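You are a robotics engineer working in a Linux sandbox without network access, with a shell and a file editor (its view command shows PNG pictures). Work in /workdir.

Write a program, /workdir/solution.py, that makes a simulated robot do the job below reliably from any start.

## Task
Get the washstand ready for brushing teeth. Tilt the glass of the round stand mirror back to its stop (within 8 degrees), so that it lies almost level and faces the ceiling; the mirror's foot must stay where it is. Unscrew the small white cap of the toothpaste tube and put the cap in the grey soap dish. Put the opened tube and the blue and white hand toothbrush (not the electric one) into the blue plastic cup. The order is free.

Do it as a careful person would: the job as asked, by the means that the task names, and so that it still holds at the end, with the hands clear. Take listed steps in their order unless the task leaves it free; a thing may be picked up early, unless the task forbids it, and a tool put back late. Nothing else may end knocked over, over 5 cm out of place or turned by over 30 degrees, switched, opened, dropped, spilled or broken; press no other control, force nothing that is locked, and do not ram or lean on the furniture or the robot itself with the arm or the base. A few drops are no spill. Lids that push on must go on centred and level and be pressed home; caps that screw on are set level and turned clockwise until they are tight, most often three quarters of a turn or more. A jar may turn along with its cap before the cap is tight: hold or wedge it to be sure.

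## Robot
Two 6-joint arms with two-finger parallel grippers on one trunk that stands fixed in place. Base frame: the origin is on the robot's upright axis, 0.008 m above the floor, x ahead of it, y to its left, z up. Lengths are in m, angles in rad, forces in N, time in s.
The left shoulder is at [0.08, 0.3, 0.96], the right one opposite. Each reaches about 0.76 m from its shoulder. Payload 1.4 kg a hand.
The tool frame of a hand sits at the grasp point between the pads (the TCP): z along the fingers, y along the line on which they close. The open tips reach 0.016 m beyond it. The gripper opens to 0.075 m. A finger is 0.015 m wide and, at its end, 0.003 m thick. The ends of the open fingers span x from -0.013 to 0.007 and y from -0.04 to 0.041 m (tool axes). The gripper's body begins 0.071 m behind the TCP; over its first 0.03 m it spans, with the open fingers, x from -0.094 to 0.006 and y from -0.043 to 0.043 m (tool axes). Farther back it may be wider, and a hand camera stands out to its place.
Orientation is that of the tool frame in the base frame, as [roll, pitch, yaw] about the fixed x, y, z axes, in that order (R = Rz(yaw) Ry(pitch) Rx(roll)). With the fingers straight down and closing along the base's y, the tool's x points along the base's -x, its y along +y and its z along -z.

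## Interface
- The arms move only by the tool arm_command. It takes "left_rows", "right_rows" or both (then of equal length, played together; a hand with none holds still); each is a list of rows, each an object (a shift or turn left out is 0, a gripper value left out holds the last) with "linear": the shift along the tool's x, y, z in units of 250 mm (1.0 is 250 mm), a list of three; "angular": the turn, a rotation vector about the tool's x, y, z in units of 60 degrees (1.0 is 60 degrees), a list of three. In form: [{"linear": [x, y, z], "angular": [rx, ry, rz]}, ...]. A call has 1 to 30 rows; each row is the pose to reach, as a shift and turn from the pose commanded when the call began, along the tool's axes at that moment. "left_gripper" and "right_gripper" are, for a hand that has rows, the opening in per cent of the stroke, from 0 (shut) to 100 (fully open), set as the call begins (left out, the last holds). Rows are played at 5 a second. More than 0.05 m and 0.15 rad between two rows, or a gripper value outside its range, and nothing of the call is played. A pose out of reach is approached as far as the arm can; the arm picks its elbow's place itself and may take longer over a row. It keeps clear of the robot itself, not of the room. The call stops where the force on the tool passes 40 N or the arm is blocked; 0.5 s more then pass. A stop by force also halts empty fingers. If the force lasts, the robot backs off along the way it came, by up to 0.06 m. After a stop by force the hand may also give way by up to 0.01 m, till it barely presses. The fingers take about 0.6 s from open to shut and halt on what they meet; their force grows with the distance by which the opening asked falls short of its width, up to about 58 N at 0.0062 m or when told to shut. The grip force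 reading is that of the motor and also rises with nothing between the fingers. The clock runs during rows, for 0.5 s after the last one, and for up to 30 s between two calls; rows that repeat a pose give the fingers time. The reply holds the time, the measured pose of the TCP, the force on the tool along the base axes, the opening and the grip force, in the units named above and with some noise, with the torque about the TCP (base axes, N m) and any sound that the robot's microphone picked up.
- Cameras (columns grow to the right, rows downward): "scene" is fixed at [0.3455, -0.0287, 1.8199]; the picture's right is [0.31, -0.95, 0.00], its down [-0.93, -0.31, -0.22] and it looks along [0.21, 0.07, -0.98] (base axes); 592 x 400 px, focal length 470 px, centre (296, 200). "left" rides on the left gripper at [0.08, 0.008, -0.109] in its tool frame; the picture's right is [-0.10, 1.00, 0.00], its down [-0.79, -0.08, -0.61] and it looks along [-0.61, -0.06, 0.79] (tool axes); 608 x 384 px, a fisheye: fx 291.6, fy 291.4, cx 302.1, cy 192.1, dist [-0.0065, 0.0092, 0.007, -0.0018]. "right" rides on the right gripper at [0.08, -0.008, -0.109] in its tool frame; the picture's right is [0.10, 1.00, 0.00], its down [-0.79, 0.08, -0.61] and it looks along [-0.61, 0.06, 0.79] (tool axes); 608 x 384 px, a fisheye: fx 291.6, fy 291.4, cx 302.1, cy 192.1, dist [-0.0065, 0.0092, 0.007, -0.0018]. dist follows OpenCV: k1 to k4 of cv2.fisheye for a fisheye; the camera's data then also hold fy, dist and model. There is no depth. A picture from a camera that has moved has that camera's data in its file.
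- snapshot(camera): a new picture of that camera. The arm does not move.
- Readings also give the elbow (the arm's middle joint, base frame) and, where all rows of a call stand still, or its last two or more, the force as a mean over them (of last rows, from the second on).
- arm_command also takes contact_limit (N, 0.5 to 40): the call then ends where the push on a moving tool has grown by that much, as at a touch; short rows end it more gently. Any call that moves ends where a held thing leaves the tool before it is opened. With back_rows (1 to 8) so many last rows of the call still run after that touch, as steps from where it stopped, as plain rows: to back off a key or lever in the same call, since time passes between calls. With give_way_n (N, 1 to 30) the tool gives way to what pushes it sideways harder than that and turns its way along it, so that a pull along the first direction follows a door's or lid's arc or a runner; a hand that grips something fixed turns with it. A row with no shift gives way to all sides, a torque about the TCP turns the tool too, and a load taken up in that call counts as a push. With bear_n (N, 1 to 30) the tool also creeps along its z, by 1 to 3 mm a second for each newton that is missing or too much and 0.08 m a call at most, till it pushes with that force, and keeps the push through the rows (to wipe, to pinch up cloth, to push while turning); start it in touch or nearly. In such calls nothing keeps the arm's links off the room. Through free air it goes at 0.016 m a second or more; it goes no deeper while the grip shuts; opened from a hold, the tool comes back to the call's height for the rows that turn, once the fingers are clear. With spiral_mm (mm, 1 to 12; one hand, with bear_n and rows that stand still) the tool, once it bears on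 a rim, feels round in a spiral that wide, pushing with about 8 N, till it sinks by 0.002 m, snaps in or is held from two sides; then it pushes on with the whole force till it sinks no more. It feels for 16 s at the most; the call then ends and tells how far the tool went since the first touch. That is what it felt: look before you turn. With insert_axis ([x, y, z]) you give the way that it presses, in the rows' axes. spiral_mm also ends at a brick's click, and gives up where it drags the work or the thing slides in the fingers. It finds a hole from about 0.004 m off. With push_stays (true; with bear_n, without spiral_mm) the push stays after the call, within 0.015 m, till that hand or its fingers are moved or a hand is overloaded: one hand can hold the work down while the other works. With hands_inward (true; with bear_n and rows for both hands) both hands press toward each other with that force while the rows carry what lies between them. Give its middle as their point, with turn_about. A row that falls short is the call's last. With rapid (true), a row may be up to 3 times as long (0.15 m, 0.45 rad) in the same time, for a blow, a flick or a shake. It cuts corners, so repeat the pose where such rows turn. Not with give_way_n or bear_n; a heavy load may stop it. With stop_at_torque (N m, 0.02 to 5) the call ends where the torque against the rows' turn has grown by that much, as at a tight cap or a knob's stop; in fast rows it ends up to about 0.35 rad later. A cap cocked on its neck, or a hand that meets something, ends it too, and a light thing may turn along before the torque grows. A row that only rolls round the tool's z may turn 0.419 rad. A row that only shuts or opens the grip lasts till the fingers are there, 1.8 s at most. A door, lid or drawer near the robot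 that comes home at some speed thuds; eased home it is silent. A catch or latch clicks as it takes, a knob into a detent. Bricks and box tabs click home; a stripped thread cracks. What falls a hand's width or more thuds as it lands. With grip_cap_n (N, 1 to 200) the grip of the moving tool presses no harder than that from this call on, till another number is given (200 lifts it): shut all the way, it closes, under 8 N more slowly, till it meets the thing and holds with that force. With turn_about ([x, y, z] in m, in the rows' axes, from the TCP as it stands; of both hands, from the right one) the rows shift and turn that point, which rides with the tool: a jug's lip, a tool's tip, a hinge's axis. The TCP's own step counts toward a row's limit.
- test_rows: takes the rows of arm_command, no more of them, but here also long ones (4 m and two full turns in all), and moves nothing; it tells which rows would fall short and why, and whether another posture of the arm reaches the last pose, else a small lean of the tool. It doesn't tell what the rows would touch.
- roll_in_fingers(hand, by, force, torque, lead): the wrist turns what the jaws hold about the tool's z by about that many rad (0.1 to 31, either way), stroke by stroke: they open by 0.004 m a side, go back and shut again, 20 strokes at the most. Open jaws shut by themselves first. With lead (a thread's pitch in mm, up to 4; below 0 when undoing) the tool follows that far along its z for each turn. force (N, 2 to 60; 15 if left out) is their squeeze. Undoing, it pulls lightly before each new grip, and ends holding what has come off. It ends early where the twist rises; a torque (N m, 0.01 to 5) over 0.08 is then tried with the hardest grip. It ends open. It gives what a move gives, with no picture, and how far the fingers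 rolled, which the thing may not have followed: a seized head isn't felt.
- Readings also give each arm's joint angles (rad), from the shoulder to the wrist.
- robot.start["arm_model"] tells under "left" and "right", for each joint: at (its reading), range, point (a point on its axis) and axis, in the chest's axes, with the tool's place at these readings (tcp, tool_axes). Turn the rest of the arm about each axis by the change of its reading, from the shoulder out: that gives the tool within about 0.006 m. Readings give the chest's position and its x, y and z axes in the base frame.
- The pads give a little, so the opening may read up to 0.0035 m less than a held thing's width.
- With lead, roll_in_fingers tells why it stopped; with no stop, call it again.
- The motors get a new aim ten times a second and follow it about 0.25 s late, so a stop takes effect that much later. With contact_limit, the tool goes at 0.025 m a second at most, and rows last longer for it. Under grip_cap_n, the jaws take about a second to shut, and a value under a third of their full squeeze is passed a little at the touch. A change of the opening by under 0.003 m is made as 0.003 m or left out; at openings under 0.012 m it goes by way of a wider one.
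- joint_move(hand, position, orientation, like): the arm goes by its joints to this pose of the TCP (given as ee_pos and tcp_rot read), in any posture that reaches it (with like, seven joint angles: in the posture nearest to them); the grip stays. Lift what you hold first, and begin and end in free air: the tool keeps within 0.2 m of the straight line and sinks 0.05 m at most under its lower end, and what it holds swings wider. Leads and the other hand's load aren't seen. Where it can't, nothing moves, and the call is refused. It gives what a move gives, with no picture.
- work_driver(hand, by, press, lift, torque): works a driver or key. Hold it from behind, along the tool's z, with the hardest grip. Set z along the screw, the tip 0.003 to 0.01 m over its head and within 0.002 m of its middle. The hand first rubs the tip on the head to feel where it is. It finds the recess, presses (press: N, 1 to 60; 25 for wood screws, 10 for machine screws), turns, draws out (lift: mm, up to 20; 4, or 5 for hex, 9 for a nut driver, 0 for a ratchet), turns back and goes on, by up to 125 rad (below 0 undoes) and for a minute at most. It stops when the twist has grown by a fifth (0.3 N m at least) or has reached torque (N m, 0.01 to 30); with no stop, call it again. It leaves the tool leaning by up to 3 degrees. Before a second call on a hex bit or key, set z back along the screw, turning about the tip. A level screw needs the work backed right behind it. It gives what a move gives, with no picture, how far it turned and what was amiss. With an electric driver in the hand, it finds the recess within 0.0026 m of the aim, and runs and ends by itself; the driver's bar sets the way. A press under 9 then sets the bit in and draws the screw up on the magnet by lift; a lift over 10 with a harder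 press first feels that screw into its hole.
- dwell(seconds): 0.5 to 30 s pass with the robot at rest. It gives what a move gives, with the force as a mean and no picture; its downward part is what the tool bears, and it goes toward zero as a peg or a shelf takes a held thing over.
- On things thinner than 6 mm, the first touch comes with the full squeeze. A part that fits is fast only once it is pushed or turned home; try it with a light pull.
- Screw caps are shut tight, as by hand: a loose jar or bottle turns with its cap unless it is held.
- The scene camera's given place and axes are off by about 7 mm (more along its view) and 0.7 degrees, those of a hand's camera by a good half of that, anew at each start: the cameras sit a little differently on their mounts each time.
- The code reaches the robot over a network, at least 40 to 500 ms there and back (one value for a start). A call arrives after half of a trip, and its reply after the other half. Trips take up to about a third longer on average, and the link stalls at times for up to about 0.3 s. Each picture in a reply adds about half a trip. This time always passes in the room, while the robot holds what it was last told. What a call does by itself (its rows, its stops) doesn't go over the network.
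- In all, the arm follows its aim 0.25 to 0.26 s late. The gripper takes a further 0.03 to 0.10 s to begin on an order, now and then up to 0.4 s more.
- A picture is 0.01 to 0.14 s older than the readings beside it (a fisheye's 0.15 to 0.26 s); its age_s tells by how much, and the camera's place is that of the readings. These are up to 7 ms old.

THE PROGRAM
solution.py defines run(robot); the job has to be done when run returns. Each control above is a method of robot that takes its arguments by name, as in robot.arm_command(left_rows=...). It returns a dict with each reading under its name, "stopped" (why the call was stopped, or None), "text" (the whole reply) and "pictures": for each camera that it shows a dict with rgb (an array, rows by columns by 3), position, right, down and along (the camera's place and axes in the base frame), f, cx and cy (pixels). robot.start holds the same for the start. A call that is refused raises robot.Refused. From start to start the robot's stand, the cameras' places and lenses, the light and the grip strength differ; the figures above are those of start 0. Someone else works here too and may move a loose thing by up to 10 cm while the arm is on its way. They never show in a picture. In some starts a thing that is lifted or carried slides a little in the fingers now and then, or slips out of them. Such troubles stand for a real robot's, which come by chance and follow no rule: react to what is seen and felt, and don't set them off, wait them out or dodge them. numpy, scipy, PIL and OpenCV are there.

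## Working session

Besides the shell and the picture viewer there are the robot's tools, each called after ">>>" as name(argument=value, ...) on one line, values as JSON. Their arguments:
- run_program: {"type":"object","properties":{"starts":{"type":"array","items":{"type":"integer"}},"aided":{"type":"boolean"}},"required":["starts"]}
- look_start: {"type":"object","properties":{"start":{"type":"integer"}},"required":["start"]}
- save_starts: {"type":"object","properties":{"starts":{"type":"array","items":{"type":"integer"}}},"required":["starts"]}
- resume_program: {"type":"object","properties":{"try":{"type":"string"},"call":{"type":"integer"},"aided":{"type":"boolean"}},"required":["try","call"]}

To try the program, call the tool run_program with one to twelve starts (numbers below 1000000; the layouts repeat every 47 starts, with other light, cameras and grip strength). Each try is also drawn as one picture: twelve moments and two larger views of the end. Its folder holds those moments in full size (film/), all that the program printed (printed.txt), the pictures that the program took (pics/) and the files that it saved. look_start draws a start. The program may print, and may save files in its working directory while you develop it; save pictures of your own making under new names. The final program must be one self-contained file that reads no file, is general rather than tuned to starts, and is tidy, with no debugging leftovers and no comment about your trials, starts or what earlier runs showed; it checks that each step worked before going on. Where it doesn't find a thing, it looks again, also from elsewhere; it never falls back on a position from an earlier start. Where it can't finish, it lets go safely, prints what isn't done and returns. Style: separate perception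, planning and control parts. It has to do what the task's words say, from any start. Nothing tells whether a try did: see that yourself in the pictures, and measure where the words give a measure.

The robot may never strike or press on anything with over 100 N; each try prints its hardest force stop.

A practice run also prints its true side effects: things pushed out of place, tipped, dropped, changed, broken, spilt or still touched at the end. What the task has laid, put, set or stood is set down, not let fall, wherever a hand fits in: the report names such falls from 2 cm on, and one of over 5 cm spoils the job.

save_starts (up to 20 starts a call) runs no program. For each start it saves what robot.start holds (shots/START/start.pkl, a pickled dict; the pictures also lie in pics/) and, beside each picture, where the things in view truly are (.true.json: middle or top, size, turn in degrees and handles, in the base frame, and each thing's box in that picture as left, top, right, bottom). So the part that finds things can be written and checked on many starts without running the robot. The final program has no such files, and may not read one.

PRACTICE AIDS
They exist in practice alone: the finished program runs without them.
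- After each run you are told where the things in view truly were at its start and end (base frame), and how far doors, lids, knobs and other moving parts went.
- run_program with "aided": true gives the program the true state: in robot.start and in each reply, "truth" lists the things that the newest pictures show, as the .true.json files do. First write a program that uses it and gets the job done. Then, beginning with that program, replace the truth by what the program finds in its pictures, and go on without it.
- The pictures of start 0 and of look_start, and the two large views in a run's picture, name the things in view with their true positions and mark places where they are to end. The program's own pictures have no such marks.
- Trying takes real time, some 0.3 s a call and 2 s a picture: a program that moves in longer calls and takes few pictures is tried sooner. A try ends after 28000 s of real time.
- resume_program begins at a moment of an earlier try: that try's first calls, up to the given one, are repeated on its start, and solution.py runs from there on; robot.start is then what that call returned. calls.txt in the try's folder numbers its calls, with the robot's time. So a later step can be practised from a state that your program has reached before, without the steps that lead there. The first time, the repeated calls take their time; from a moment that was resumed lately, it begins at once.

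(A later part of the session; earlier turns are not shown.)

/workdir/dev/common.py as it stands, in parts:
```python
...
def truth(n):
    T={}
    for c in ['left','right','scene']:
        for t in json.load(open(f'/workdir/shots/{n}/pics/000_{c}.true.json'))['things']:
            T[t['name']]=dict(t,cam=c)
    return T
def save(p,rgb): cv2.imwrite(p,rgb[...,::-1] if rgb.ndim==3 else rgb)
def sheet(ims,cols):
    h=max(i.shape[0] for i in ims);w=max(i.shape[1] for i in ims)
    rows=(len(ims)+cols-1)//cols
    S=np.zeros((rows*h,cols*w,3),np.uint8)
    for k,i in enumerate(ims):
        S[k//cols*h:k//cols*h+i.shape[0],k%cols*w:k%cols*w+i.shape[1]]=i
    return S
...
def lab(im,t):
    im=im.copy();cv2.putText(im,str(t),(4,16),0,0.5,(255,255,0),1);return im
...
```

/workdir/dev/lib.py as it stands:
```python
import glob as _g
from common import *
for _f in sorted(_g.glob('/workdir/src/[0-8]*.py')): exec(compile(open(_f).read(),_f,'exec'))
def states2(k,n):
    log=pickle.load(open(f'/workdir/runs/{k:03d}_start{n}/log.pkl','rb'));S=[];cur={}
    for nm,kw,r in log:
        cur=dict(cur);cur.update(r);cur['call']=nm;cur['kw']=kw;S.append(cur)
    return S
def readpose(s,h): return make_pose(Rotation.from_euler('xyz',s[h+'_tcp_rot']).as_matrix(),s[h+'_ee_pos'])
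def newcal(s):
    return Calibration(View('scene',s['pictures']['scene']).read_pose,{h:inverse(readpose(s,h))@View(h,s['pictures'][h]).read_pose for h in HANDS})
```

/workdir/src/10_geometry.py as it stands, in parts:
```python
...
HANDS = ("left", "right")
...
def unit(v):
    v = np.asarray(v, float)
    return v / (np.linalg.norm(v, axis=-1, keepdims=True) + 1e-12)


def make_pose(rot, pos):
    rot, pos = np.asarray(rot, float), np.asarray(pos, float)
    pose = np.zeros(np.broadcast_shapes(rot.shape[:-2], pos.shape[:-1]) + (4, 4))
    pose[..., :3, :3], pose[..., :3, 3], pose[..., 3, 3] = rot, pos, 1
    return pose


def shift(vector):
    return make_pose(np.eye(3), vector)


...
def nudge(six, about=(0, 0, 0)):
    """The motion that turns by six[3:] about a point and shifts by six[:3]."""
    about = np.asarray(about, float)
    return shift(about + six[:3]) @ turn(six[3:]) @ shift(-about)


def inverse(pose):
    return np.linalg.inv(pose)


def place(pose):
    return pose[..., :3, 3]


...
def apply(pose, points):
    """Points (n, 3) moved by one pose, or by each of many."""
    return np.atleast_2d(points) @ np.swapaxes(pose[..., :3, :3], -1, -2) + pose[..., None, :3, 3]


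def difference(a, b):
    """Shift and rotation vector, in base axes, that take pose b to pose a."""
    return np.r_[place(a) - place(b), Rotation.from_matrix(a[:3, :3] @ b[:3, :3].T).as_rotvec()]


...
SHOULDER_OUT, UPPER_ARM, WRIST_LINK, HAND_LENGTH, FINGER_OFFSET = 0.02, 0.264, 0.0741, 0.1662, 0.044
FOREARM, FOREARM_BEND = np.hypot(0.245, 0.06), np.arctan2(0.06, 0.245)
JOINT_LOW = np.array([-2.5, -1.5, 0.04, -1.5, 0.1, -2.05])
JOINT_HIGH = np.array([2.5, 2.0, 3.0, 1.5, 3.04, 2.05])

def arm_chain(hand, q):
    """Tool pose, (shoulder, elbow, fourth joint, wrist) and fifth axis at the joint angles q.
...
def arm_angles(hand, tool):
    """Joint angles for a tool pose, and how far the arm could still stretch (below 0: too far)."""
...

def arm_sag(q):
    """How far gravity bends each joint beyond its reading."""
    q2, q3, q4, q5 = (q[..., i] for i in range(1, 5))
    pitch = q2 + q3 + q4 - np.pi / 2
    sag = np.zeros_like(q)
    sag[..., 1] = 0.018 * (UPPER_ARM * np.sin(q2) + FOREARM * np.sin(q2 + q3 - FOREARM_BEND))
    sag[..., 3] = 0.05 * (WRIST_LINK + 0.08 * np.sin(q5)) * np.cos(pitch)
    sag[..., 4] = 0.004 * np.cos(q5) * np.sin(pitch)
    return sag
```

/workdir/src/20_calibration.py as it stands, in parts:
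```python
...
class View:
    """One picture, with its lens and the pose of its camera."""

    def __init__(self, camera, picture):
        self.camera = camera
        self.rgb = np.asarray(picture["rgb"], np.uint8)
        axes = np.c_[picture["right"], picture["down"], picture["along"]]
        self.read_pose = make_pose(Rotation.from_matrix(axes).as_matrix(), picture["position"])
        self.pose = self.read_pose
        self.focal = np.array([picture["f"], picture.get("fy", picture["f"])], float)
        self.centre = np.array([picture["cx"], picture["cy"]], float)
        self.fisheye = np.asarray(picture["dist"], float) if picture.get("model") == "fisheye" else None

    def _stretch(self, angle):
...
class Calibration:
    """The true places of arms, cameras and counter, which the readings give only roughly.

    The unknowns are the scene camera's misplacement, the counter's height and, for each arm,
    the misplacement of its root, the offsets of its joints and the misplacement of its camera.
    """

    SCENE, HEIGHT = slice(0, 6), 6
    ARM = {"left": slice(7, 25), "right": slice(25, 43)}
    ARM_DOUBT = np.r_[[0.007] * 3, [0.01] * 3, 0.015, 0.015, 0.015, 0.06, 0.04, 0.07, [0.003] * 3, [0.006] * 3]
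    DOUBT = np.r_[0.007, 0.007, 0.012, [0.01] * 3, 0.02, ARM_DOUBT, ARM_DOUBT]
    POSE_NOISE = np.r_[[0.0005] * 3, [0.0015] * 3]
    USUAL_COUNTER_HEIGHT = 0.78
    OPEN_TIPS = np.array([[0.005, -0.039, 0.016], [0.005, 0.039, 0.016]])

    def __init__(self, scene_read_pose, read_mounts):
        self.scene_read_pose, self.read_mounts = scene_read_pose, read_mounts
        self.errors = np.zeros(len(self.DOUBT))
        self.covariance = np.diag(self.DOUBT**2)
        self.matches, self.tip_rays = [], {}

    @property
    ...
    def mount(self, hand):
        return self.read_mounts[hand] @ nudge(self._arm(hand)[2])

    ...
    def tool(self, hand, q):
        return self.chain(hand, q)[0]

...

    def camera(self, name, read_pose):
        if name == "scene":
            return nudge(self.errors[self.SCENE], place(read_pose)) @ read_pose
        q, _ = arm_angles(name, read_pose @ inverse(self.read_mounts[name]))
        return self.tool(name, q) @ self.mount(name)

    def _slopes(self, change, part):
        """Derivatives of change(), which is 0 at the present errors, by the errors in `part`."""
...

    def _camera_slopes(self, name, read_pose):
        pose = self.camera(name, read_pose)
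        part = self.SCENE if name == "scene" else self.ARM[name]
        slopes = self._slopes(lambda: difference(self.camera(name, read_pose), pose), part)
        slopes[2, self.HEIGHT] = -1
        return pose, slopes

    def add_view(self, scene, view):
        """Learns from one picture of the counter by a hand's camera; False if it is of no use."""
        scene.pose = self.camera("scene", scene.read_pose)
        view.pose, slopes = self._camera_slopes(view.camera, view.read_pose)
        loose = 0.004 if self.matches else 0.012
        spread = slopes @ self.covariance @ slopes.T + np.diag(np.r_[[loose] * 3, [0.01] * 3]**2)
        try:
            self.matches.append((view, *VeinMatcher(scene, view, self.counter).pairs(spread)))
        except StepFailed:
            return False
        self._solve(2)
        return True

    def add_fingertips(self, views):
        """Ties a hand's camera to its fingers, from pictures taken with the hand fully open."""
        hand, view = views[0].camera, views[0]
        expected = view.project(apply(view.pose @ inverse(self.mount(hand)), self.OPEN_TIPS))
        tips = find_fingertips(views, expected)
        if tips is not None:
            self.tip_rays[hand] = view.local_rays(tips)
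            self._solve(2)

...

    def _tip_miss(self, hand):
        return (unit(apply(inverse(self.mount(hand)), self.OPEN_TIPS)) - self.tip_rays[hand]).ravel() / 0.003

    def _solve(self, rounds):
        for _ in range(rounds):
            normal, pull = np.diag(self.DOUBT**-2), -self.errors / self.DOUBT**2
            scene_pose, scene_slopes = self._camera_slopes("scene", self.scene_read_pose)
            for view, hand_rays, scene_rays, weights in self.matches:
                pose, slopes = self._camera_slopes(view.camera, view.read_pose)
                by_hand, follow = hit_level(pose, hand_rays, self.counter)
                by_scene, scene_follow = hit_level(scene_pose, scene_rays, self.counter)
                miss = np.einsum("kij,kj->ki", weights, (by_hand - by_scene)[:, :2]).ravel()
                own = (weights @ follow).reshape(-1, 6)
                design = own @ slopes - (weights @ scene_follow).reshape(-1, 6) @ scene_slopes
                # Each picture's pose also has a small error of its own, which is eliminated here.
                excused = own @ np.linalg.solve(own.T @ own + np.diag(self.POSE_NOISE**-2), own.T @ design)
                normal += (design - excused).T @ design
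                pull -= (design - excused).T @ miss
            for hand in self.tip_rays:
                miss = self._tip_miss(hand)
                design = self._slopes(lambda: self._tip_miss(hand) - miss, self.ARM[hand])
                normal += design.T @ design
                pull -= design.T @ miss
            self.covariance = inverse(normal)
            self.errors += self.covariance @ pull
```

```bash
cd /workdir/dev; cat > t2.py <<'E'
from lib import *
for n in range(3):
  S=states2(5,n);cal=newcal(S[0]);D=pickle.load(open(f'tc_5_{n}.pkl','rb'))
  cal.errors[6]=truth(n)['plastic cup']['foot_top_z'][0]-0.78
  for h in HANDS:
    R=[r for r in D if r['h']==h and r['good']/r['n']>0.44][:24]
    V=[View(h,S[r['i']]['pictures'][h]) for r in R]
    def E(x):
        cal.errors[cal.ARM[h]]=x
        return np.array([difference(cal.camera(h,v.read_pose),make_pose(r['cam'].R,r['cam'].pos)) for r,v in zip(R,V)])
    w=np.array([r['q'][2]>0.8 for r in R])[:,None]
    x=least_squares(lambda x:np.r_[(E(x)*w/np.r_[[0.0007]*3,[0.002]*3]).ravel(),x/cal.ARM_DOUBT],np.zeros(18),loss='linear').x
    e=E(x)*1000;print(n,h,(x*1000).round(1),e.std(0).round(1))
    T0=readpose(S[0],h);print('  home err',(difference(cal.tool(h,arm_angles(h,T0)[0]),T0)*1000).round(1))
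    for r,k in zip(R,e):
        if n==0 and h=='left' or r['q'][2]<1.0:print(r['i'],k.round(1),r['q'].round(2),(r['err']*1000).round(0),r['p'].round(2))
  np.save(f'caltrue_{n}.npy',cal.errors)
E
python3 t2.py; python3 -c "
from lib import *
S=states2(5,0)
save('/workdir/pics/z.png',sheet([lab(S[i]['pictures']['left']['rgb'],i) for i in (23,31,33,25)],2))"
```

```text
0 left [ 24.3  -0.9  -6.4  -0.3  -6.6   1.6   3.5  -4.6   3.6 105.6  10.9  24.1  -2.4   2.7  -2.1   1.6   5.4   5.9] [3.7 1.6 0.7 1.6 2.8 3.7]
  home err [ -1.6   0.    0.4 -12.2 104.5 -18.5]
7 [-0.  -0.6 -0.6  0.7  0.9  0.6] [0.52 0.04 1.65 0.81 1.81 0.32] [  1.  11. -13.  68.  95. -18.] [0.41 0.13 1.04]
9 [-0.4  0.3 -0.1 -0.8 -0.7  1.7] [ 0.15 -0.09  2.06  0.46  1.58  1.52] [  2.   3. -18.  25. 114. -24.] [0.45 0.2  1.  ]
11 [-0.2 -1.1 -0.8  1.   0.1 -2.4] [0.35 0.48 1.35 0.9  1.74 1.34] [ -1.  10.  -9.  40. 113. -18.] [0.51 0.12 0.96]
13 [-1.4 -1.2  0.4 -1.5 -0.3 -3.1] [0.39 0.02 1.67 0.69 1.64 0.78] [  2.  10. -17.  57. 103. -15.] [0.44 0.12 1.06]
15 [ 0.5  0.1  0.5  0.8  2.1 -3.9] [ 0.57  0.22  1.46  1.04  1.89 -0.32] [  1.  12.  -8.  67.  89. -15.] [0.42 0.15 1.03]
17 [ 0.5  0.3 -0.1  0.7 -0.9  3.8] [ 0.53 -0.    1.66  1.03  2.16  0.71] [  1.   9. -10.  66. 107. -18.] [0.39 0.19 1.04]
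19 [-0.2 -0.3 -0.3 -0.3  0.3 -2.8] [0.66 0.19 1.63 0.95 2.11 0.34] [  3.  14.  -7.  79.  94. -13.] [0.39 0.13 0.99]
23 [ 14.9   6.6   1.1  -2.5 -10.5  12.2] [ 0.46  0.95  0.62  1.06  1.8  -1.54] [-15.   3. -16.  55. 105. -36.] [0.62 0.11 0.97]
25 [-0.7 -1.2  0.7 -1.2 -0.8 -1.7] [ 0.74  0.46  1.51  0.71  2.15 -0.42] [  6.  15. -10.  89.  84. -16.] [0.46 0.08 0.96]
27 [-0.4  1.3  0.1 -2.4 -0.5  2. ] [ 0.67  0.44  1.7   0.73  2.13 -1.66] [  6.  11. -10.  70.  92. -25.] [0.47 0.14 0.93]
31 [11.6  2.3  0.7 -5.  -1.9  9.2] [0.56 0.74 0.72 1.16 1.31 0.28] [-10.  11. -11.  72.  85. -28.] [ 0.47 -0.02  1.02]
33 [ 1.1  0.5  0.7 -0.1 -1.7  1.9] [ 0.54  0.64  1.    1.16  1.74 -1.11] [ -0.  12.  -9.  57.  91. -24.] [0.51 0.11 0.99]
35 [ 0.6  1.2  0.4 -1.1  0.1 -0.2] [ 0.55  0.22  1.61  1.02  2.31 -0.21] [  3.   7.  -6.  66. 104. -15.] [0.41 0.22 1.02]
37 [-0.5 -0.9 -1.3 -0.5 -0.  -2.9] [ 0.69  0.35  1.61  0.97  2.45 -0.69] [  9.  10.  -4.  78.  96. -13.] [0.43 0.18 1.01]
39 [ 0.3  1.5 -0.3 -0.8 -2.4  1.5] [ 0.46  0.26  1.55  0.88  2.05 -0.6 ] [  1.   7.  -9.  58. 103. -21.] [0.46 0.21 1.01]
41 [-0.7 -1.3  0.3 -0.4 -1.1 -2.3] [ 0.59  0.21  1.64  0.7   1.98 -0.99] [  4.  12. -14.  71.  89. -18.] [0.47 0.15 1.02]
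43 [-1.  -0.1  0.  -0.4 -1.3  1. ] [-0.26  0.01  1.78  0.94  1.03 -1.29] [ -1.  -6. -10. -23.  84. -15.] [0.42 0.34 1.01]
45 [-0.4 -1.2 -0.6  2.6 -0.2 -0.5] [ 0.3  -0.18  1.91  0.85  1.81  1.11] [ -1.   7. -13.  36. 113. -19.] [0.38 0.2  1.02]
47 [-0.  -0.2 -1.6  0.2 -0.7 -1. ] [0.6  0.4  1.22 1.18 1.9  1.76] [  2.  14.  -9.  66. 105. -19.] [0.45 0.05 1.02]
49 [ 0.3  0.1 -0.3 -1.5 -1.4  4. ] [0.55 0.4  1.53 0.36 1.83 1.57] [  6.  10. -22.  76. 102. -23.] [0.54 0.01 1.01]
53 [ 0.8  0.3  0.5 -3.8  0.5  1.7] [0.41 0.57 1.36 0.52 1.01 1.  ] [  6.  10. -14.  56.  88. -20.] [ 0.49 -0.02  0.99]
106 [ 0.7  1.   0.7 -0.7  5.3 -2.6] [0.02 0.27 1.75 0.27 1.6  0.03] [ -1.  -1. -18.  18. 106. -12.] [0.55 0.3  0.97]
108 [0.4 0.6 0.9 1.  3.8 1. ] [0.02 0.4  1.6  0.31 1.6  0.03] [ -1.  -1. -18.  16. 108. -16.] [0.58 0.3  0.96]
110 [0.4 1.  0.9 1.  3.1 0.5] [0.02 0.43 1.55 0.33 1.6  0.03] [ -1.  -2. -18.  16. 108. -16.] [0.59 0.3  0.96]
0 right [ 12.5  -3.8  -2.2  -5.6 -21.6  -0.1  -0.3  11.7   2.1  52.4 -15.7  13.6  -0.5  -0.2  -4.2  -3.3   4.6   4. ] [0.6 0.9 0.6 1.1 1.5 2. ]
  home err [ -0.5  -1.1   1.5  10.1  51.2 -14.5]
62 [ 2.1 -2.5  1.9  1.  -5.  -3.8] [-0.27  0.87  0.66  1.18  1.32  1.  ] [-4.  6. -3. 33. 50. -4.] [ 0.6  -0.37  0.98]
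78 [-0.1 -0.3 -0.1 -0.5 -0.1 -1.7] [0.11 0.78 0.86 1.21 1.8  0.92] [-3.  0. -1.  8. 47. -6.] [ 0.56 -0.25  0.95]
80 [-0.3  0.3  1.  -1.5 -1.8  0.8] [0.23 0.76 0.87 1.11 2.15 1.02] [-2. -1. -6.  1. 47. -2.] [ 0.58 -0.24  0.97]
84 [ 0.3 -0.  -0.2 -0.2  0.4 -0.3] [-0.01  0.72  0.86  1.13  1.62 -0.92] [-4. -2. -3. 21. 58. -5.] [ 0.58 -0.35  0.99]
96 [-0.3 -0.8 -0.4 -0.1  1.2  0.3] [ 0.46  0.72  0.91  1.18  2.04 -0.45] [ -2.  -6.  -2. -12.  52.  -6.] [ 0.53 -0.17  0.99]
100 [-0.6  1.4 -0.5 -1.1 -0.4  0.6] [ 0.48  0.78  0.7   1.02  1.74 -0.96] [ -1. -10.  -8. -18.  62.  -1.] [ 0.59 -0.09  1.03]
1 left [-11.7  -5.5  -3.7  -2.6  -0.2  -1.4  -3.1  -9.7  -7.8 -37.9 -35.3  34.6   2.5  -5.7  -0.8  -3.7  -0.3  -1.5] [0.6 0.8 0.5 1.  0.9 2.7]
  home err [  0.2   0.   -2.4  32.7 -49.2 -38.5]
19 [ 1.4 -1.6  0.2  0.9 -0.1 -5.6] [-0.22  0.78  0.77  1.26  1.23 -1.88] [  1.   5.   2.  50. -43. -17.] [0.59 0.4  0.99]
39 [-0.9 -1.4  0.6  1.6 -1.5 -3.6] [-0.18  0.8   0.74  1.18  1.24  0.78] [ -7.  -0.  -6.  53. -48. -12.] [0.58 0.31 1.  ]
1 right [-11.1  -5.5   1.9   0.2  -7.6   3.2   7.3   1.6   2.3 -52.4   8.9  59.    3.1   0.5   3.8  -6.6  -0.4  -1.8] [0.5 1.  0.5 1.3 1.2 2.9]
  home err [  0.9  -0.8  -0.7  -8.1 -49.9 -48.5]
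58 [ 0.2 -0.3 -0.2  0.3  1.1  1.7] [0.46 0.51 0.95 0.97 1.5  0.21] [ -3.   9.   9.  45. -30. -42.] [ 0.51 -0.06  1.07]
78 [ 0.3 -0.1 -0.1  0.1  0.5 -2.2] [-0.23  0.78  0.84  1.24  0.98  0.15] [  4.   1.   3.   1. -21. -41.] [ 0.54 -0.31  0.99]
82 [ 1.6 -0.6 -0.2 -0.  -0.3 -4.8] [0.43 0.74 0.98 0.96 2.   1.74] [  1.   2.   9.  37. -57. -38.] [ 0.59 -0.09  0.96]
88 [ 0.1  0.3 -0.6  0.2 -1.2 -0.6] [ 0.02  0.72  0.94  1.19  1.28 -1.68] [ -6.   1.   2.  15. -29. -43.] [ 0.58 -0.28  0.96]
94 [-0.7  2.7  0.6  1.1 -0.8  8. ] [ 0.24  0.8   0.63  1.12  1.38 -0.7 ] [ -3.   4.   4.  34. -31. -48.] [ 0.59 -0.16  1.02]
98 [-1.1  2.6  1.1  0.5 -3.8  4.9] [ 0.13  0.96  0.69  0.84  1.11 -1.56] [ -6.   1.   1.  30. -11. -38.] [ 0.68 -0.18  0.96]
2 left [   7.2    2.8   -4.3   -2.5   -5.1   -2.5   -5.6   -7.7    1.2   32.4  -19.6 -103.4    1.3   -0.7   -0.1   -3.4    4.1    1.4] [0.5 0.7 0.5 1.7 1.1 2.8]
  home err [-0.3 -1.4 -1.  18.2 25.6 95.1]
7 [-0.6 -0.4  0.   0.1 -0.8  0.8] [0.32 0.53 0.93 1.   1.71 0.86] [  1.   3.  -5. -38.  31.  88.] [0.55 0.13 1.07]
39 [-0.2 -0.1 -0.1  0.8 -0.5  0.1] [0.68 0.6  0.81 1.26 1.78 0.45] [ -1.   5.  -4. -14.  19.  94.] [0.44 0.01 1.04]
49 [-0.4  0.   0.3 -3.1  1.4 -3.9] [0.23 0.67 0.75 1.04 1.22 0.57] [  0.   2.  -6. -23.  72.  90.] [0.56 0.1  1.07]
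2 right [ -2.5  -2.5   0.5   0.6 -11.4   1.7   3.9   2.    2.1  -8.2  17.7  60.4   0.1   4.5   0.1   1.6  -3.7  -2.4] [0.5 0.8 0.5 1.5 1.2 2.8]
  home err [ -0.9  -0.8   0.9 -16.8  -9.  -54.8]
68 [-1.   1.  -0.1 -2.9 -0.2  2.4] [0.4  0.78 0.8  1.   1.88 0.16] [ -0.   0.   5.  20. -14. -57.] [ 0.58 -0.13  0.98]
70 [-0.4  0.1  0.7  0.9  0.1  4.7] [0.42 0.52 0.92 1.08 1.4  0.04] [ -1.  -1.   4.   8.  12. -61.] [ 0.49 -0.07  1.06]
86 [ 0.9 -0.8  0.4 -1.2  0.2 -4.4] [0.42 0.85 0.67 1.21 1.78 1.25] [ -0.  -2.   4.  10. -10. -52.] [ 0.56 -0.07  0.97]
88 [-0.4 -1.6  0.6 -1.7 -0.7 -1.4] [ 0.08  0.78  0.87  0.95  1.59 -0.63] [ -2.   4.   4.  14.  -5. -56.] [ 0.61 -0.29  0.96]
92 [-1.2 -0.8  0.6 -4.2  1.  -4.7] [ 0.09  0.89  0.75  0.82  2.   -0.26] [ -0.   4.   4.  25. -27. -46.] [ 0.64 -0.33  0.97]
96 [ 0.  -0.8 -0.2  1.1  2.2 -2.4] [-0.11  0.75  0.96  1.25  0.68  0.39] [  2.  -3.   2. -12.  41. -32.] [ 0.51 -0.21  1.01]
100 [-0.4 -1.1 -0.4 -0.4  0.6 -1.4] [-0.28  0.84  0.7   1.25  1.03 -0.84] [ -2.   1.   5.   7.  23. -51.] [ 0.57 -0.38  0.97]
```

View /workdir/pics/z.png

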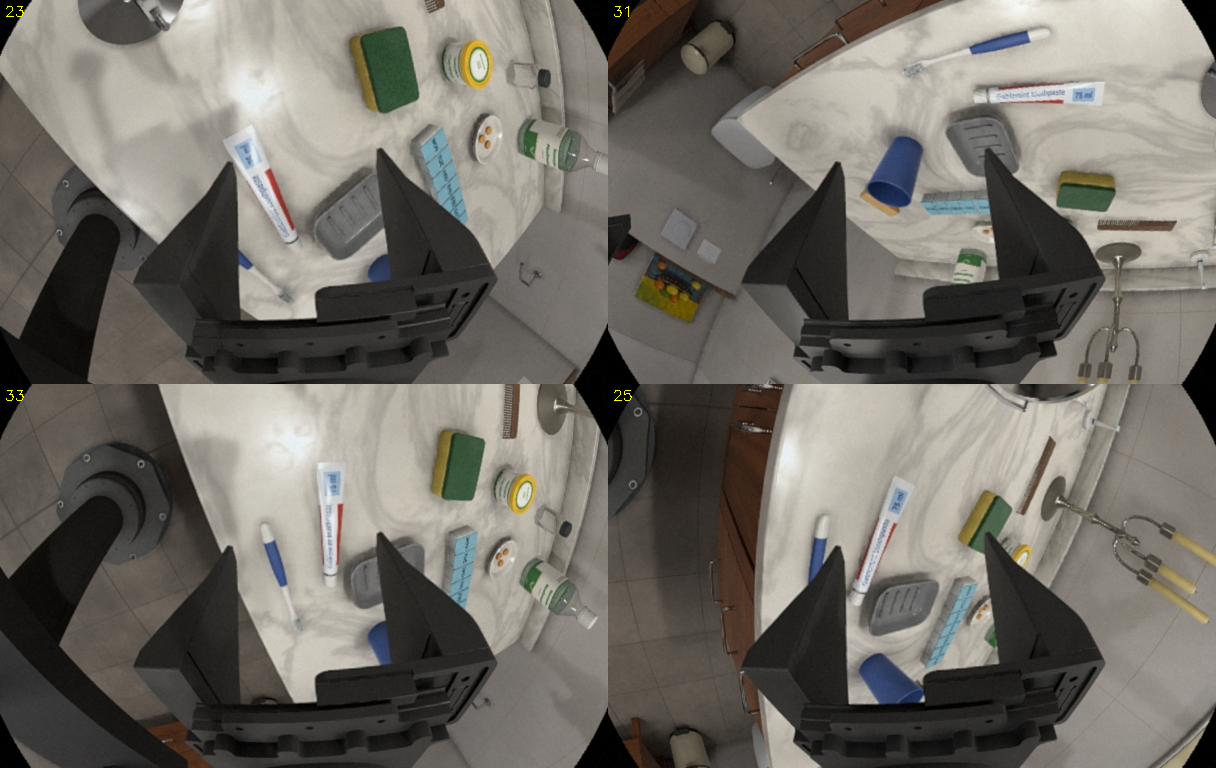

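```bash
cd /workdir/dev; cat > t2.py <<'E'
from lib import *
G=[]
for n in range(3):
  S=states2(5,n);cal=newcal(S[0]);D=pickle.load(open(f'tc_5_{n}.pkl','rb'))
  for h in HANDS:
    R=[r for r in D if r['h']==h and r['good']/r['n']>0.44 and r['i']<104]
    V=np.array([View(h,S[r['i']]['pictures'][h]).read_pose for r in R]);T=np.array([readpose(S[r['i']],h) for r in R])
    M=(inverse(T)@V).mean(0);M[:3,:3]=Rotation.from_matrix(M[:3,:3]).as_matrix()
    d=np.array([np.tanh((arm_angles(h,readpose(S[r['i']],h))[0]-arm_angles(h,readpose(S[r['i']-2],h))[0])/0.02) for r in R])
    C=np.array([make_pose(r['cam'].R,r['cam'].pos) for r in R]);ok=arm_angles(h,C@inverse(M))[1]>0.012
    G.append((n,h,(V@inverse(M))[ok],M,C[ok],d[ok],readpose(S[0],h),arm_angles(h,C@inverse(M))[1][~ok]))
def sag(q,g):
    q2,q3,q4,q5=(q[...,i] for i in range(1,5));p=q2+q3+q4-np.pi/2;s=np.zeros_like(q)
    a=UPPER_ARM*np.sin(q2);b=FOREARM*np.sin(q2+q3-FOREARM_BEND);w=(WRIST_LINK+0.08*np.sin(q5))*np.cos(p)
    s[...,1]=g[0]*(a+0.6*b+0.4*w);s[...,2]=g[1]*(b+0.7*w);s[...,3]=g[2]*w;s[...,4]=g[3]*0.08*np.cos(q5)*np.sin(p);return s
def model(x,h,T,d,mode):
    if mode=='read': T=shift(x[:3])@T
    q=arm_angles(h,T)[0];P=arm_chain(h,q+x[6:12]+sag(q,x[18:22])-d*x[22:28])[0]
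    return nudge(np.r_[x[:3]*(mode!='read'),x[3:6]],ARM_ROOT[h])@P
for mode,rs in (('root',0.01),('read',0.01),('read',1e-5)):
  print(mode,rs)
  for n,h,T,M,C,d,T0,bad in G:
    def E(x):
        P=model(x,h,T,d,mode)@M@nudge(x[12:18]);return np.c_[place(P)-place(C),Rotation.from_matrix(P[:,:3,:3]@C[:,:3,:3].transpose(0,2,1)).as_rotvec()]
    sig=np.r_[[0.02]*3,[rs]*3,[0.015]*3,[0.07]*3,[0.003]*3,[0.006]*3,[0.05]*4,[0.003]*6]
    r=least_squares(lambda x:np.r_[(E(x*sig)/np.r_[[0.0004]*3,[0.001]*3]).ravel(),x],np.zeros(28));x=r.x*sig
    print(n,h[0],'%.0f'%(2*r.cost),len(T),(E(x)*1000).std(0).round(1),'home',(difference(model(x,h,T0,0,mode),T0)[:3]*1000).round(1))
    if rs<0.001:print('    c',(x[:3]*1000).round(1),'dq',(x[6:12]*1000).round(1),'sag',x[18:22].round(3),'back',(x[22:]*1000).round(1),bad.round(3))
E
python3 t2.py
```

```text
root 0.01
0 l 136 19 [0.4 0.5 0.4 0.8 1.  0.9] home [-1.   0.4  1.1]
0 r 156 22 [0.4 0.4 0.4 0.7 0.8 1.3] home [-0.  -1.1  1.2]
1 l 149 24 [0.4 0.3 0.5 0.8 0.8 1.1] home [-0.9  0.2 -1.7]
1 r 243 24 [0.5 0.7 0.4 0.6 1.  1.8] home [ 1.2 -1.1 -0.9]
2 l 176 24 [0.3 0.3 0.5 1.1 1.  1.4] home [-0.1 -1.5 -0.4]
2 r 128 24 [0.4 0.3 0.3 0.9 0.9 1. ] home [-0.4 -0.7  1.7]
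read 0.01
0 l 140 19 [0.4 0.6 0.4 0.8 0.9 1. ] home [-0.9  0.7  1.8]
0 r 161 22 [0.4 0.4 0.4 0.7 0.8 1.4] home [-0.1 -1.1  1.2]
1 l 148 24 [0.4 0.3 0.5 0.7 0.8 1. ] home [-1.   0.2 -1.6]
1 r 240 24 [0.5 0.7 0.4 0.7 1.  1.8] home [ 1.2 -1.1 -0.8]
2 l 171 24 [0.3 0.3 0.5 1.1 1.  1.4] home [ 0.1 -1.5 -0.4]
2 r 127 24 [0.4 0.3 0.3 0.9 0.9 1. ] home [-0.4 -0.7  1.7]
read 1e-05
0 l 262 19 [0.4 0.6 0.4 2.3 0.8 1.6] home [-1.2  1.   0.4]
    c [23.7 -0.7 -7.8] dq [  5.   -9.2 -11.2 113.5   7.9  26.2] sag [ 0.026  0.02   0.023 -0.039] back [ 2.2  1.1  0.1 -0.   0.7  0.3] [0.006 0.005]
0 r 934 22 [0.7 0.6 0.9 4.6 1.6 2.5] home [ 0.7 -1.3  0.8]
    c [10.2 -2.  -0.2] dq [ -2.4   4.1 -29.8  45.8  -7.4   5.7] sag [ 0.014  0.095  0.049 -0.042] back [ 1.2  1.5  0.8  0.1  0.5 -0.1] [0.006 0.007]
1 l 201 24 [0.4 0.3 0.5 1.  0.9 1.5] home [-0.9  0.6 -2. ]
    c [-13.1  -5.   -1.6] dq [ -3.7  -7.8  -4.4 -42.3 -33.6  33.7] sag [ 0.029 -0.005  0.045  0.044] back [2.5 1.6 1.1 0.3 0.2 0.6] []
1 r 504 24 [0.5 0.7 0.5 2.6 1.3 2.3] home [ 1.2 -1.3 -1.4]
    c [-11.2  -5.1   2. ] dq [  9.1   0.6  -4.9 -51.2   9.2  57.9] sag [0.017 0.015 0.014 0.035] back [ 1.7  0.7  0.7  0.5 -0.4  0.4] []
2 l 291 24 [0.3 0.4 0.5 2.1 0.9 1.7] home [-0.6 -0.9 -0.6]
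    c [ 6.2  3.4 -3.2] dq [  -8.8  -10.    -1.7   30.4  -19.5 -103.7] sag [0.023 0.007 0.044 0.04 ] back [ 2.4  0.3 -0.   0.2  1.3  0.4] []
2 r 297 24 [0.5 0.4 0.5 2.2 1.  1.5] home [-0.6 -0.8  1.5]
    c [-3.2 -2.4  1.7] dq [  5.7  -6.9 -10.7  -9.2  17.2  60.4] sag [0.027 0.039 0.04  0.011] back [ 2.4  0.5 -0.2 -0.3  1.9  1.1] []
```

```bash
cd /workdir/dev; sed -i "s/for mode,rs in .*/for mode,rs in (('root',0.008),):/; s/if rs<0.001:print('    c',(x\[:3\]/if 1:print('    c',(x[:6]/" t2.py; python3 t2.py | grep sag
```

```text
    c [ 24.4  -0.1  -7.7   0.6 -10.3   1. ] dq [  3.5  -0.   -9.4 113.6  12.5  22.9] sag [0.021 0.023 0.013 0.072] back [2.4 1.2 0.2 0.2 1.  0.2] [0.006 0.005]
    c [ 12.4  -4.   -2.7  -3.7 -24.7   0.1] dq [  0.2  16.3  -0.6  53.2 -14.2  13.6] sag [0.023 0.    0.053 0.089] back [ 1.7  0.6 -0.2  0.3  0.6  0.6] [0.006 0.007]
    c [-12.8  -5.4  -1.6  -3.3  -5.5  -0.9] dq [ -3.2  -3.7  -2.9 -43.5 -35.1  34.6] sag [ 0.027 -0.003  0.047  0.107] back [2.6 1.5 1.2 0.3 0.3 0.7] []
    c [-10.9  -5.5   1.9   0.9 -12.8   2.1] dq [  7.3   9.4  -2.7 -51.5   8.5  58.9] sag [0.023 0.013 0.023 0.11 ] back [2.2 0.7 0.7 0.6 0.7 1.1] []
    c [ 7.1  2.8 -4.  -3.7 -8.2 -1.9] dq [  -6.7   -5.3   -4.1   32.5  -20.1 -103.2] sag [0.027 0.017 0.047 0.124] back [2.5 0.4 0.1 0.2 0.6 0.5] []
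    c [ -2.6  -2.5   0.6  -0.5 -12.4   1.2] dq [ 4.2  3.1 -8.7 -6.4 15.8 60.8] sag [0.024 0.031 0.039 0.092] back [ 2.5  0.3 -0.1 -0.1  0.9  1. ] []
```

```bash
cd /workdir; python3 - <<'E'
import re
p='src/10_geometry.py';s=open(p).read()
s=s.replace("JOINT_LOW = np.array([-2.5, -1.5, 0.04, -1.5, 0.1, -2.05])\nJOINT_HIGH = np.array([2.5, 2.0, 3.0, 1.5, 3.04, 2.05])","JOINT_LOW = np.array([-1.6, -0.8, 0.55, -1.35, 0.25, -2.0])\nJOINT_HIGH = np.array([1.6, 1.9, 2.8, 1.42, 2.89, 2.0])")
i=s.index('def arm_sag')
s=s[:i]+'''def arm_sag(q):
    """How far gravity bends each joint beyond its reading."""
    q2, q3, q4, q5 = (q[..., i] for i in range(1, 5))
    pitch = q2 + q3 + q4 - np.pi / 2
    upper, fore = UPPER_ARM * np.sin(q2), FOREARM * np.sin(q2 + q3 - FOREARM_BEND)
    hand = (WRIST_LINK + 0.08 * np.sin(q5)) * np.cos(pitch)
    return np.stack([0 * q2, 0.024 * (upper + 0.6 * fore + 0.4 * hand), 0.014 * (fore + 0.7 * hand),
                     0.037 * hand, 0.008 * np.cos(q5) * np.sin(pitch), 0 * q2], -1)


def maximise(score, low, high, count=2000, rounds=5, seed=0):
    """Random search in a box, narrowing round the best trials. Gives the best trial and its score."""
    rng = np.random.default_rng(seed)
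    low, high = np.asarray(low, float), np.asarray(high, float)
    trials = rng.uniform(low, high, (count, len(low)))
    scores = score(trials)
    for k in range(rounds):
        best = np.argsort(-scores)[:max(4, 32 >> k)]
        fresh = trials[rng.choice(best, max(count // 6, 200))]
        steps = rng.normal(size=fresh.shape) * (rng.random(fresh.shape) < 0.6)
        fresh = np.clip(fresh + steps * (high - low) * 0.12 * 0.6**k, low, high)
        trials, scores = np.vstack([trials[best], fresh]), np.r_[scores[best], score(fresh)]
    return trials[scores.argmax()], scores.max()


'''
open(p,'w').write(s)

p='src/20_calibration.py';s=open(p).read()
s=s.replace('''    """One picture, with its lens and the pose of its camera."""

    def __init__(self, camera, picture):
        self.camera = camera
''','''    """One picture, with its lens, the pose of its camera and the angles q of the arm that bears it."""

    def __init__(self, camera, picture):
        self.camera, self.q = camera, None
''')
s=s.replace("ARM_DOUBT = np.r_[[0.007] * 3, [0.01] * 3, 0.015, 0.015, 0.015, 0.06, 0.04, 0.07, [0.003] * 3, [0.006] * 3]","ARM_DOUBT = np.r_[[0.02] * 3, 0.006, 0.014, 0.006, [0.01] * 3, 0.07, 0.05, 0.07, [0.003] * 3, [0.006] * 3]")
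s=s.replace("POSE_NOISE = np.r_[[0.0005] * 3, [0.0015] * 3]","POSE_NOISE = np.r_[[0.0005] * 3, [0.0015] * 3]\n    START_DOUBT = 0.002")
s=s.replace("0.005, -0.039, 0.016], [0.005, 0.039,","0.005, -0.0397, 0.016], [0.005, 0.0397,")
s=s.replace('''    def __init__(self, scene_read_pose, read_mounts):
        self.scene_read_pose, self.read_mounts = scene_read_pose, read_mounts
''','''    def __init__(self, start_tools, start_views):
        self.start_tools, self.scene = start_tools, start_views["scene"]
        self.read_mounts = {hand: inverse(start_tools[hand]) @ start_views[hand].read_pose for hand in HANDS}
''')
s=s.replace('''    def camera(self, name, read_pose):
        if name == "scene":
            return nudge(self.errors[self.SCENE], place(read_pose)) @ read_pose
        q, _ = arm_angles(name, read_pose @ inverse(self.read_mounts[name]))
        return self.tool(name, q) @ self.mount(name)
''','''    def camera(self, view):
        if view.camera == "scene":
            return nudge(self.errors[self.SCENE], place(view.read_pose)) @ view.read_pose
        return self.tool(view.camera, view.q) @ self.mount(view.camera)
''')
s=s.replace('''    def _camera_slopes(self, name, read_pose):
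        pose = self.camera(name, read_pose)
        part = self.SCENE if name == "scene" else self.ARM[name]
        slopes = self._slopes(lambda: difference(self.camera(name, read_pose), pose), part)''','''    def _camera_slopes(self, view):
        pose = self.camera(view)
        part = self.SCENE if view.camera == "scene" else self.ARM[view.camera]
        slopes = self._slopes(lambda: difference(self.camera(view), pose), part)''')
s=s.replace('scene.pose = self.camera("scene", scene.read_pose)','scene.pose = self.camera(scene)').replace('self._camera_slopes(view.camera, view.read_pose)','self._camera_slopes(view)').replace('self._camera_slopes("scene", self.scene_read_pose)','self._camera_slopes(self.scene)')
s=s.replace('''        if tips is not None:
            self.tip_rays''','''        if tips is not None and np.abs(np.diff(tips - expected, axis=0)).max() < 7:
            self.tip_rays''')
i=s.index('    def _tip_miss');j=s.index('    def _solve')
s=s[:i]+'''    def _anchor_miss(self, hand):
        """How far the TCP at the start is from its reading, and the fingertips from where they are seen."""
        start = self.start_tools[hand]
        miss = (place(self.tool(hand, arm_angles(hand, start)[0])) - place(start)) / self.START_DOUBT
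        if hand not in self.tip_rays:
            return miss
        tip_rays = unit(apply(inverse(self.mount(hand)), self.OPEN_TIPS))
        return np.r_[miss, (tip_rays - self.tip_rays[hand]).ravel() / 0.003]

'''+s[j:]
s=s.replace('''@ scene_slopes
''','''@ scene_slopes
                # Misses count relative to the scene camera's height, so that shrinking all gains nothing.
                design -= np.outer(miss, scene_slopes[2]) / (scene_pose[2, 3] - self.counter)
''')
s=s.replace('''            for hand in self.tip_rays:
                miss = self._tip_miss(hand)
                design = self._slopes(lambda: self._tip_miss(hand) - miss''','''            for hand in HANDS:
                miss = self._anchor_miss(hand)
                design = self._slopes(lambda: self._anchor_miss(hand) - miss''')
open(p,'w').write(s)
E
cat > dev/testcal.py <<'E'
from lib import *
import sys,time
for n in range(3):
    S=states2(5,n);cal=Calibration({h:readpose(S[0],h) for h in HANDS},{c:View(c,p) for c,p in S[0]['pictures'].items()})
    sc=View('scene',[s for s in S if s['kw'].get('camera')=='scene'][0]['pictures']['scene']);V={h:{} for h in HANDS}
    for i,s in enumerate(S[:104]):
        h=s['kw'].get('camera')
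        if h in HANDS:
            v=View(h,s['pictures'][h]);d=np.sign(arm_angles(h,readpose(s,h))[0]-arm_angles(h,readpose(S[i-2],h))[0])
            v.q=arm_angles(h,v.read_pose@inverse(cal.read_mounts[h]))[0]-d*[0.0023,0.0008,0.0003,0.0003,0.0007,0.0007];V[h][i]=v
    N=int(sys.argv[1]);t=time.time()
    ok=[cal.add_view(sc,list(V[h].values())[k]) for k in range(N) for h in HANDS]
    for h in HANDS:cal.add_fingertips(list(V[h].values())[:N])
    D=pickle.load(open(f'tc_5_{n}.pkl','rb'))
    E={h:np.array([difference(cal.camera(V[h][r['i']])@inverse(cal.read_mounts[h]),make_pose(r['cam'].R,r['cam'].pos)@inverse(cal.read_mounts[h])) for r in D if r['h']==h and r['i']<104 and r['good']/r['n']>0.44])*np.r_[[1000]*3,[57.3]*3] for h in HANDS}
    print(n,sum(ok),list(cal.tip_rays),'%.0fs z %.1f'%(time.time()-t,(cal.counter-truth(n)['plastic cup']['foot_top_z'][0])*1000),*[f'{h[0]} {np.median(E[h],0).round(1)} {(1.48*np.median(np.abs(E[h]-np.median(E[h],0)),0)).round(1)}' for h in HANDS])
    print([(cal.errors[cal.ARM[h]][12:]*1000).round(1) for h in HANDS])
    np.save(f'cal5c_{n}.npy',cal.errors)
E
cd dev; python3 testcal.py 8; python3 testcal.py 24
```

```text
0 16 ['left', 'right'] 17s z -1.0 l [ 0.3  0.9  0.8  0.1  0.1 -0.2] [0.6 0.7 0.5 0.1 0.1 0. ] r [-0.7 -0.2 -0.8  0.1  0.1 -0.2] [0.7 0.7 0.5 0.1 0.1 0.1]
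[array([-2.3,  3.1, -2.2,  2.2,  4.6,  6.4]), array([ 0.2,  0.5, -5.9, -3.5,  3.2,  5.1])]
1 15 ['left', 'right'] 17s z 0.9 l [ 0.8  0.2  2.   0.1  0.1 -0.1] [0.6 0.2 0.6 0.1 0.  0.1] r [-0.5  0.6  0.4  0.1 -0.  -0.2] [0.6 0.8 0.3 0.  0.1 0.1]
[array([ 2.3, -6.3, -0.1, -2.6, -0.1, -2.5]), array([ 2.7,  0.7,  4.1, -7.3,  1.6, -4.1])]
2 16 ['left', 'right'] 16s z -0.0 l [0.3 0.4 0.2 0.  0.1 0. ] [0.3 0.4 0.5 0.1 0.  0.1] r [ 0.8  1.1 -1.1  0.   0.   0. ] [0.3 0.7 0.4 0.1 0.  0.1]
[array([ 0.8, -1.2, -0.2, -3.3,  6.8, -1.5]), array([ 0.5,  5.1,  0.4,  0.8, -6.2,  1.2])]
0 48 ['left', 'right'] 56s z -2.7 l [-1.   1.5 -0.2  0.1  0.1 -0.2] [0.9 1.5 1.  0.1 0.1 0. ] r [-1.  -0.8 -1.7  0.1  0.  -0.2] [0.4 0.5 0.4 0.  0.1 0.1]
[array([-2.2,  2.1, -1. ,  1.8,  2.6,  8.7]), array([ 0.1,  0.1, -5.5, -3.6,  1.5,  7.3])]
1 47 ['left', 'right'] 58s z 1.1 l [ 0.6  0.2  1.7  0.   0.1 -0.2] [0.4 0.3 0.5 0.  0.1 0.1] r [-1.1 -0.3  0.9  0.1  0.  -0.2] [0.5 0.5 0.4 0.  0.1 0.1]
[array([ 2.1, -6.5, -0.1, -3.3,  0.8, -2.5]), array([ 2.9,  0.7,  2.9, -7.2,  2.1, -5. ])]
2 48 ['left', 'right'] 60s z 0.1 l [0.2 0.2 0.2 0.1 0.1 0.1] [0.4 0.4 0.5 0.1 0.  0.1] r [ 0.9  1.1 -1.   0.1  0.   0.1] [0.3 0.7 0.4 0.1 0.  0.1]
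[array([ 0.7, -1.3, -0.2, -4. ,  7.1, -1.1]), array([ 0.5,  5. ,  0.5,  0.8, -6.6,  1.8])]
```

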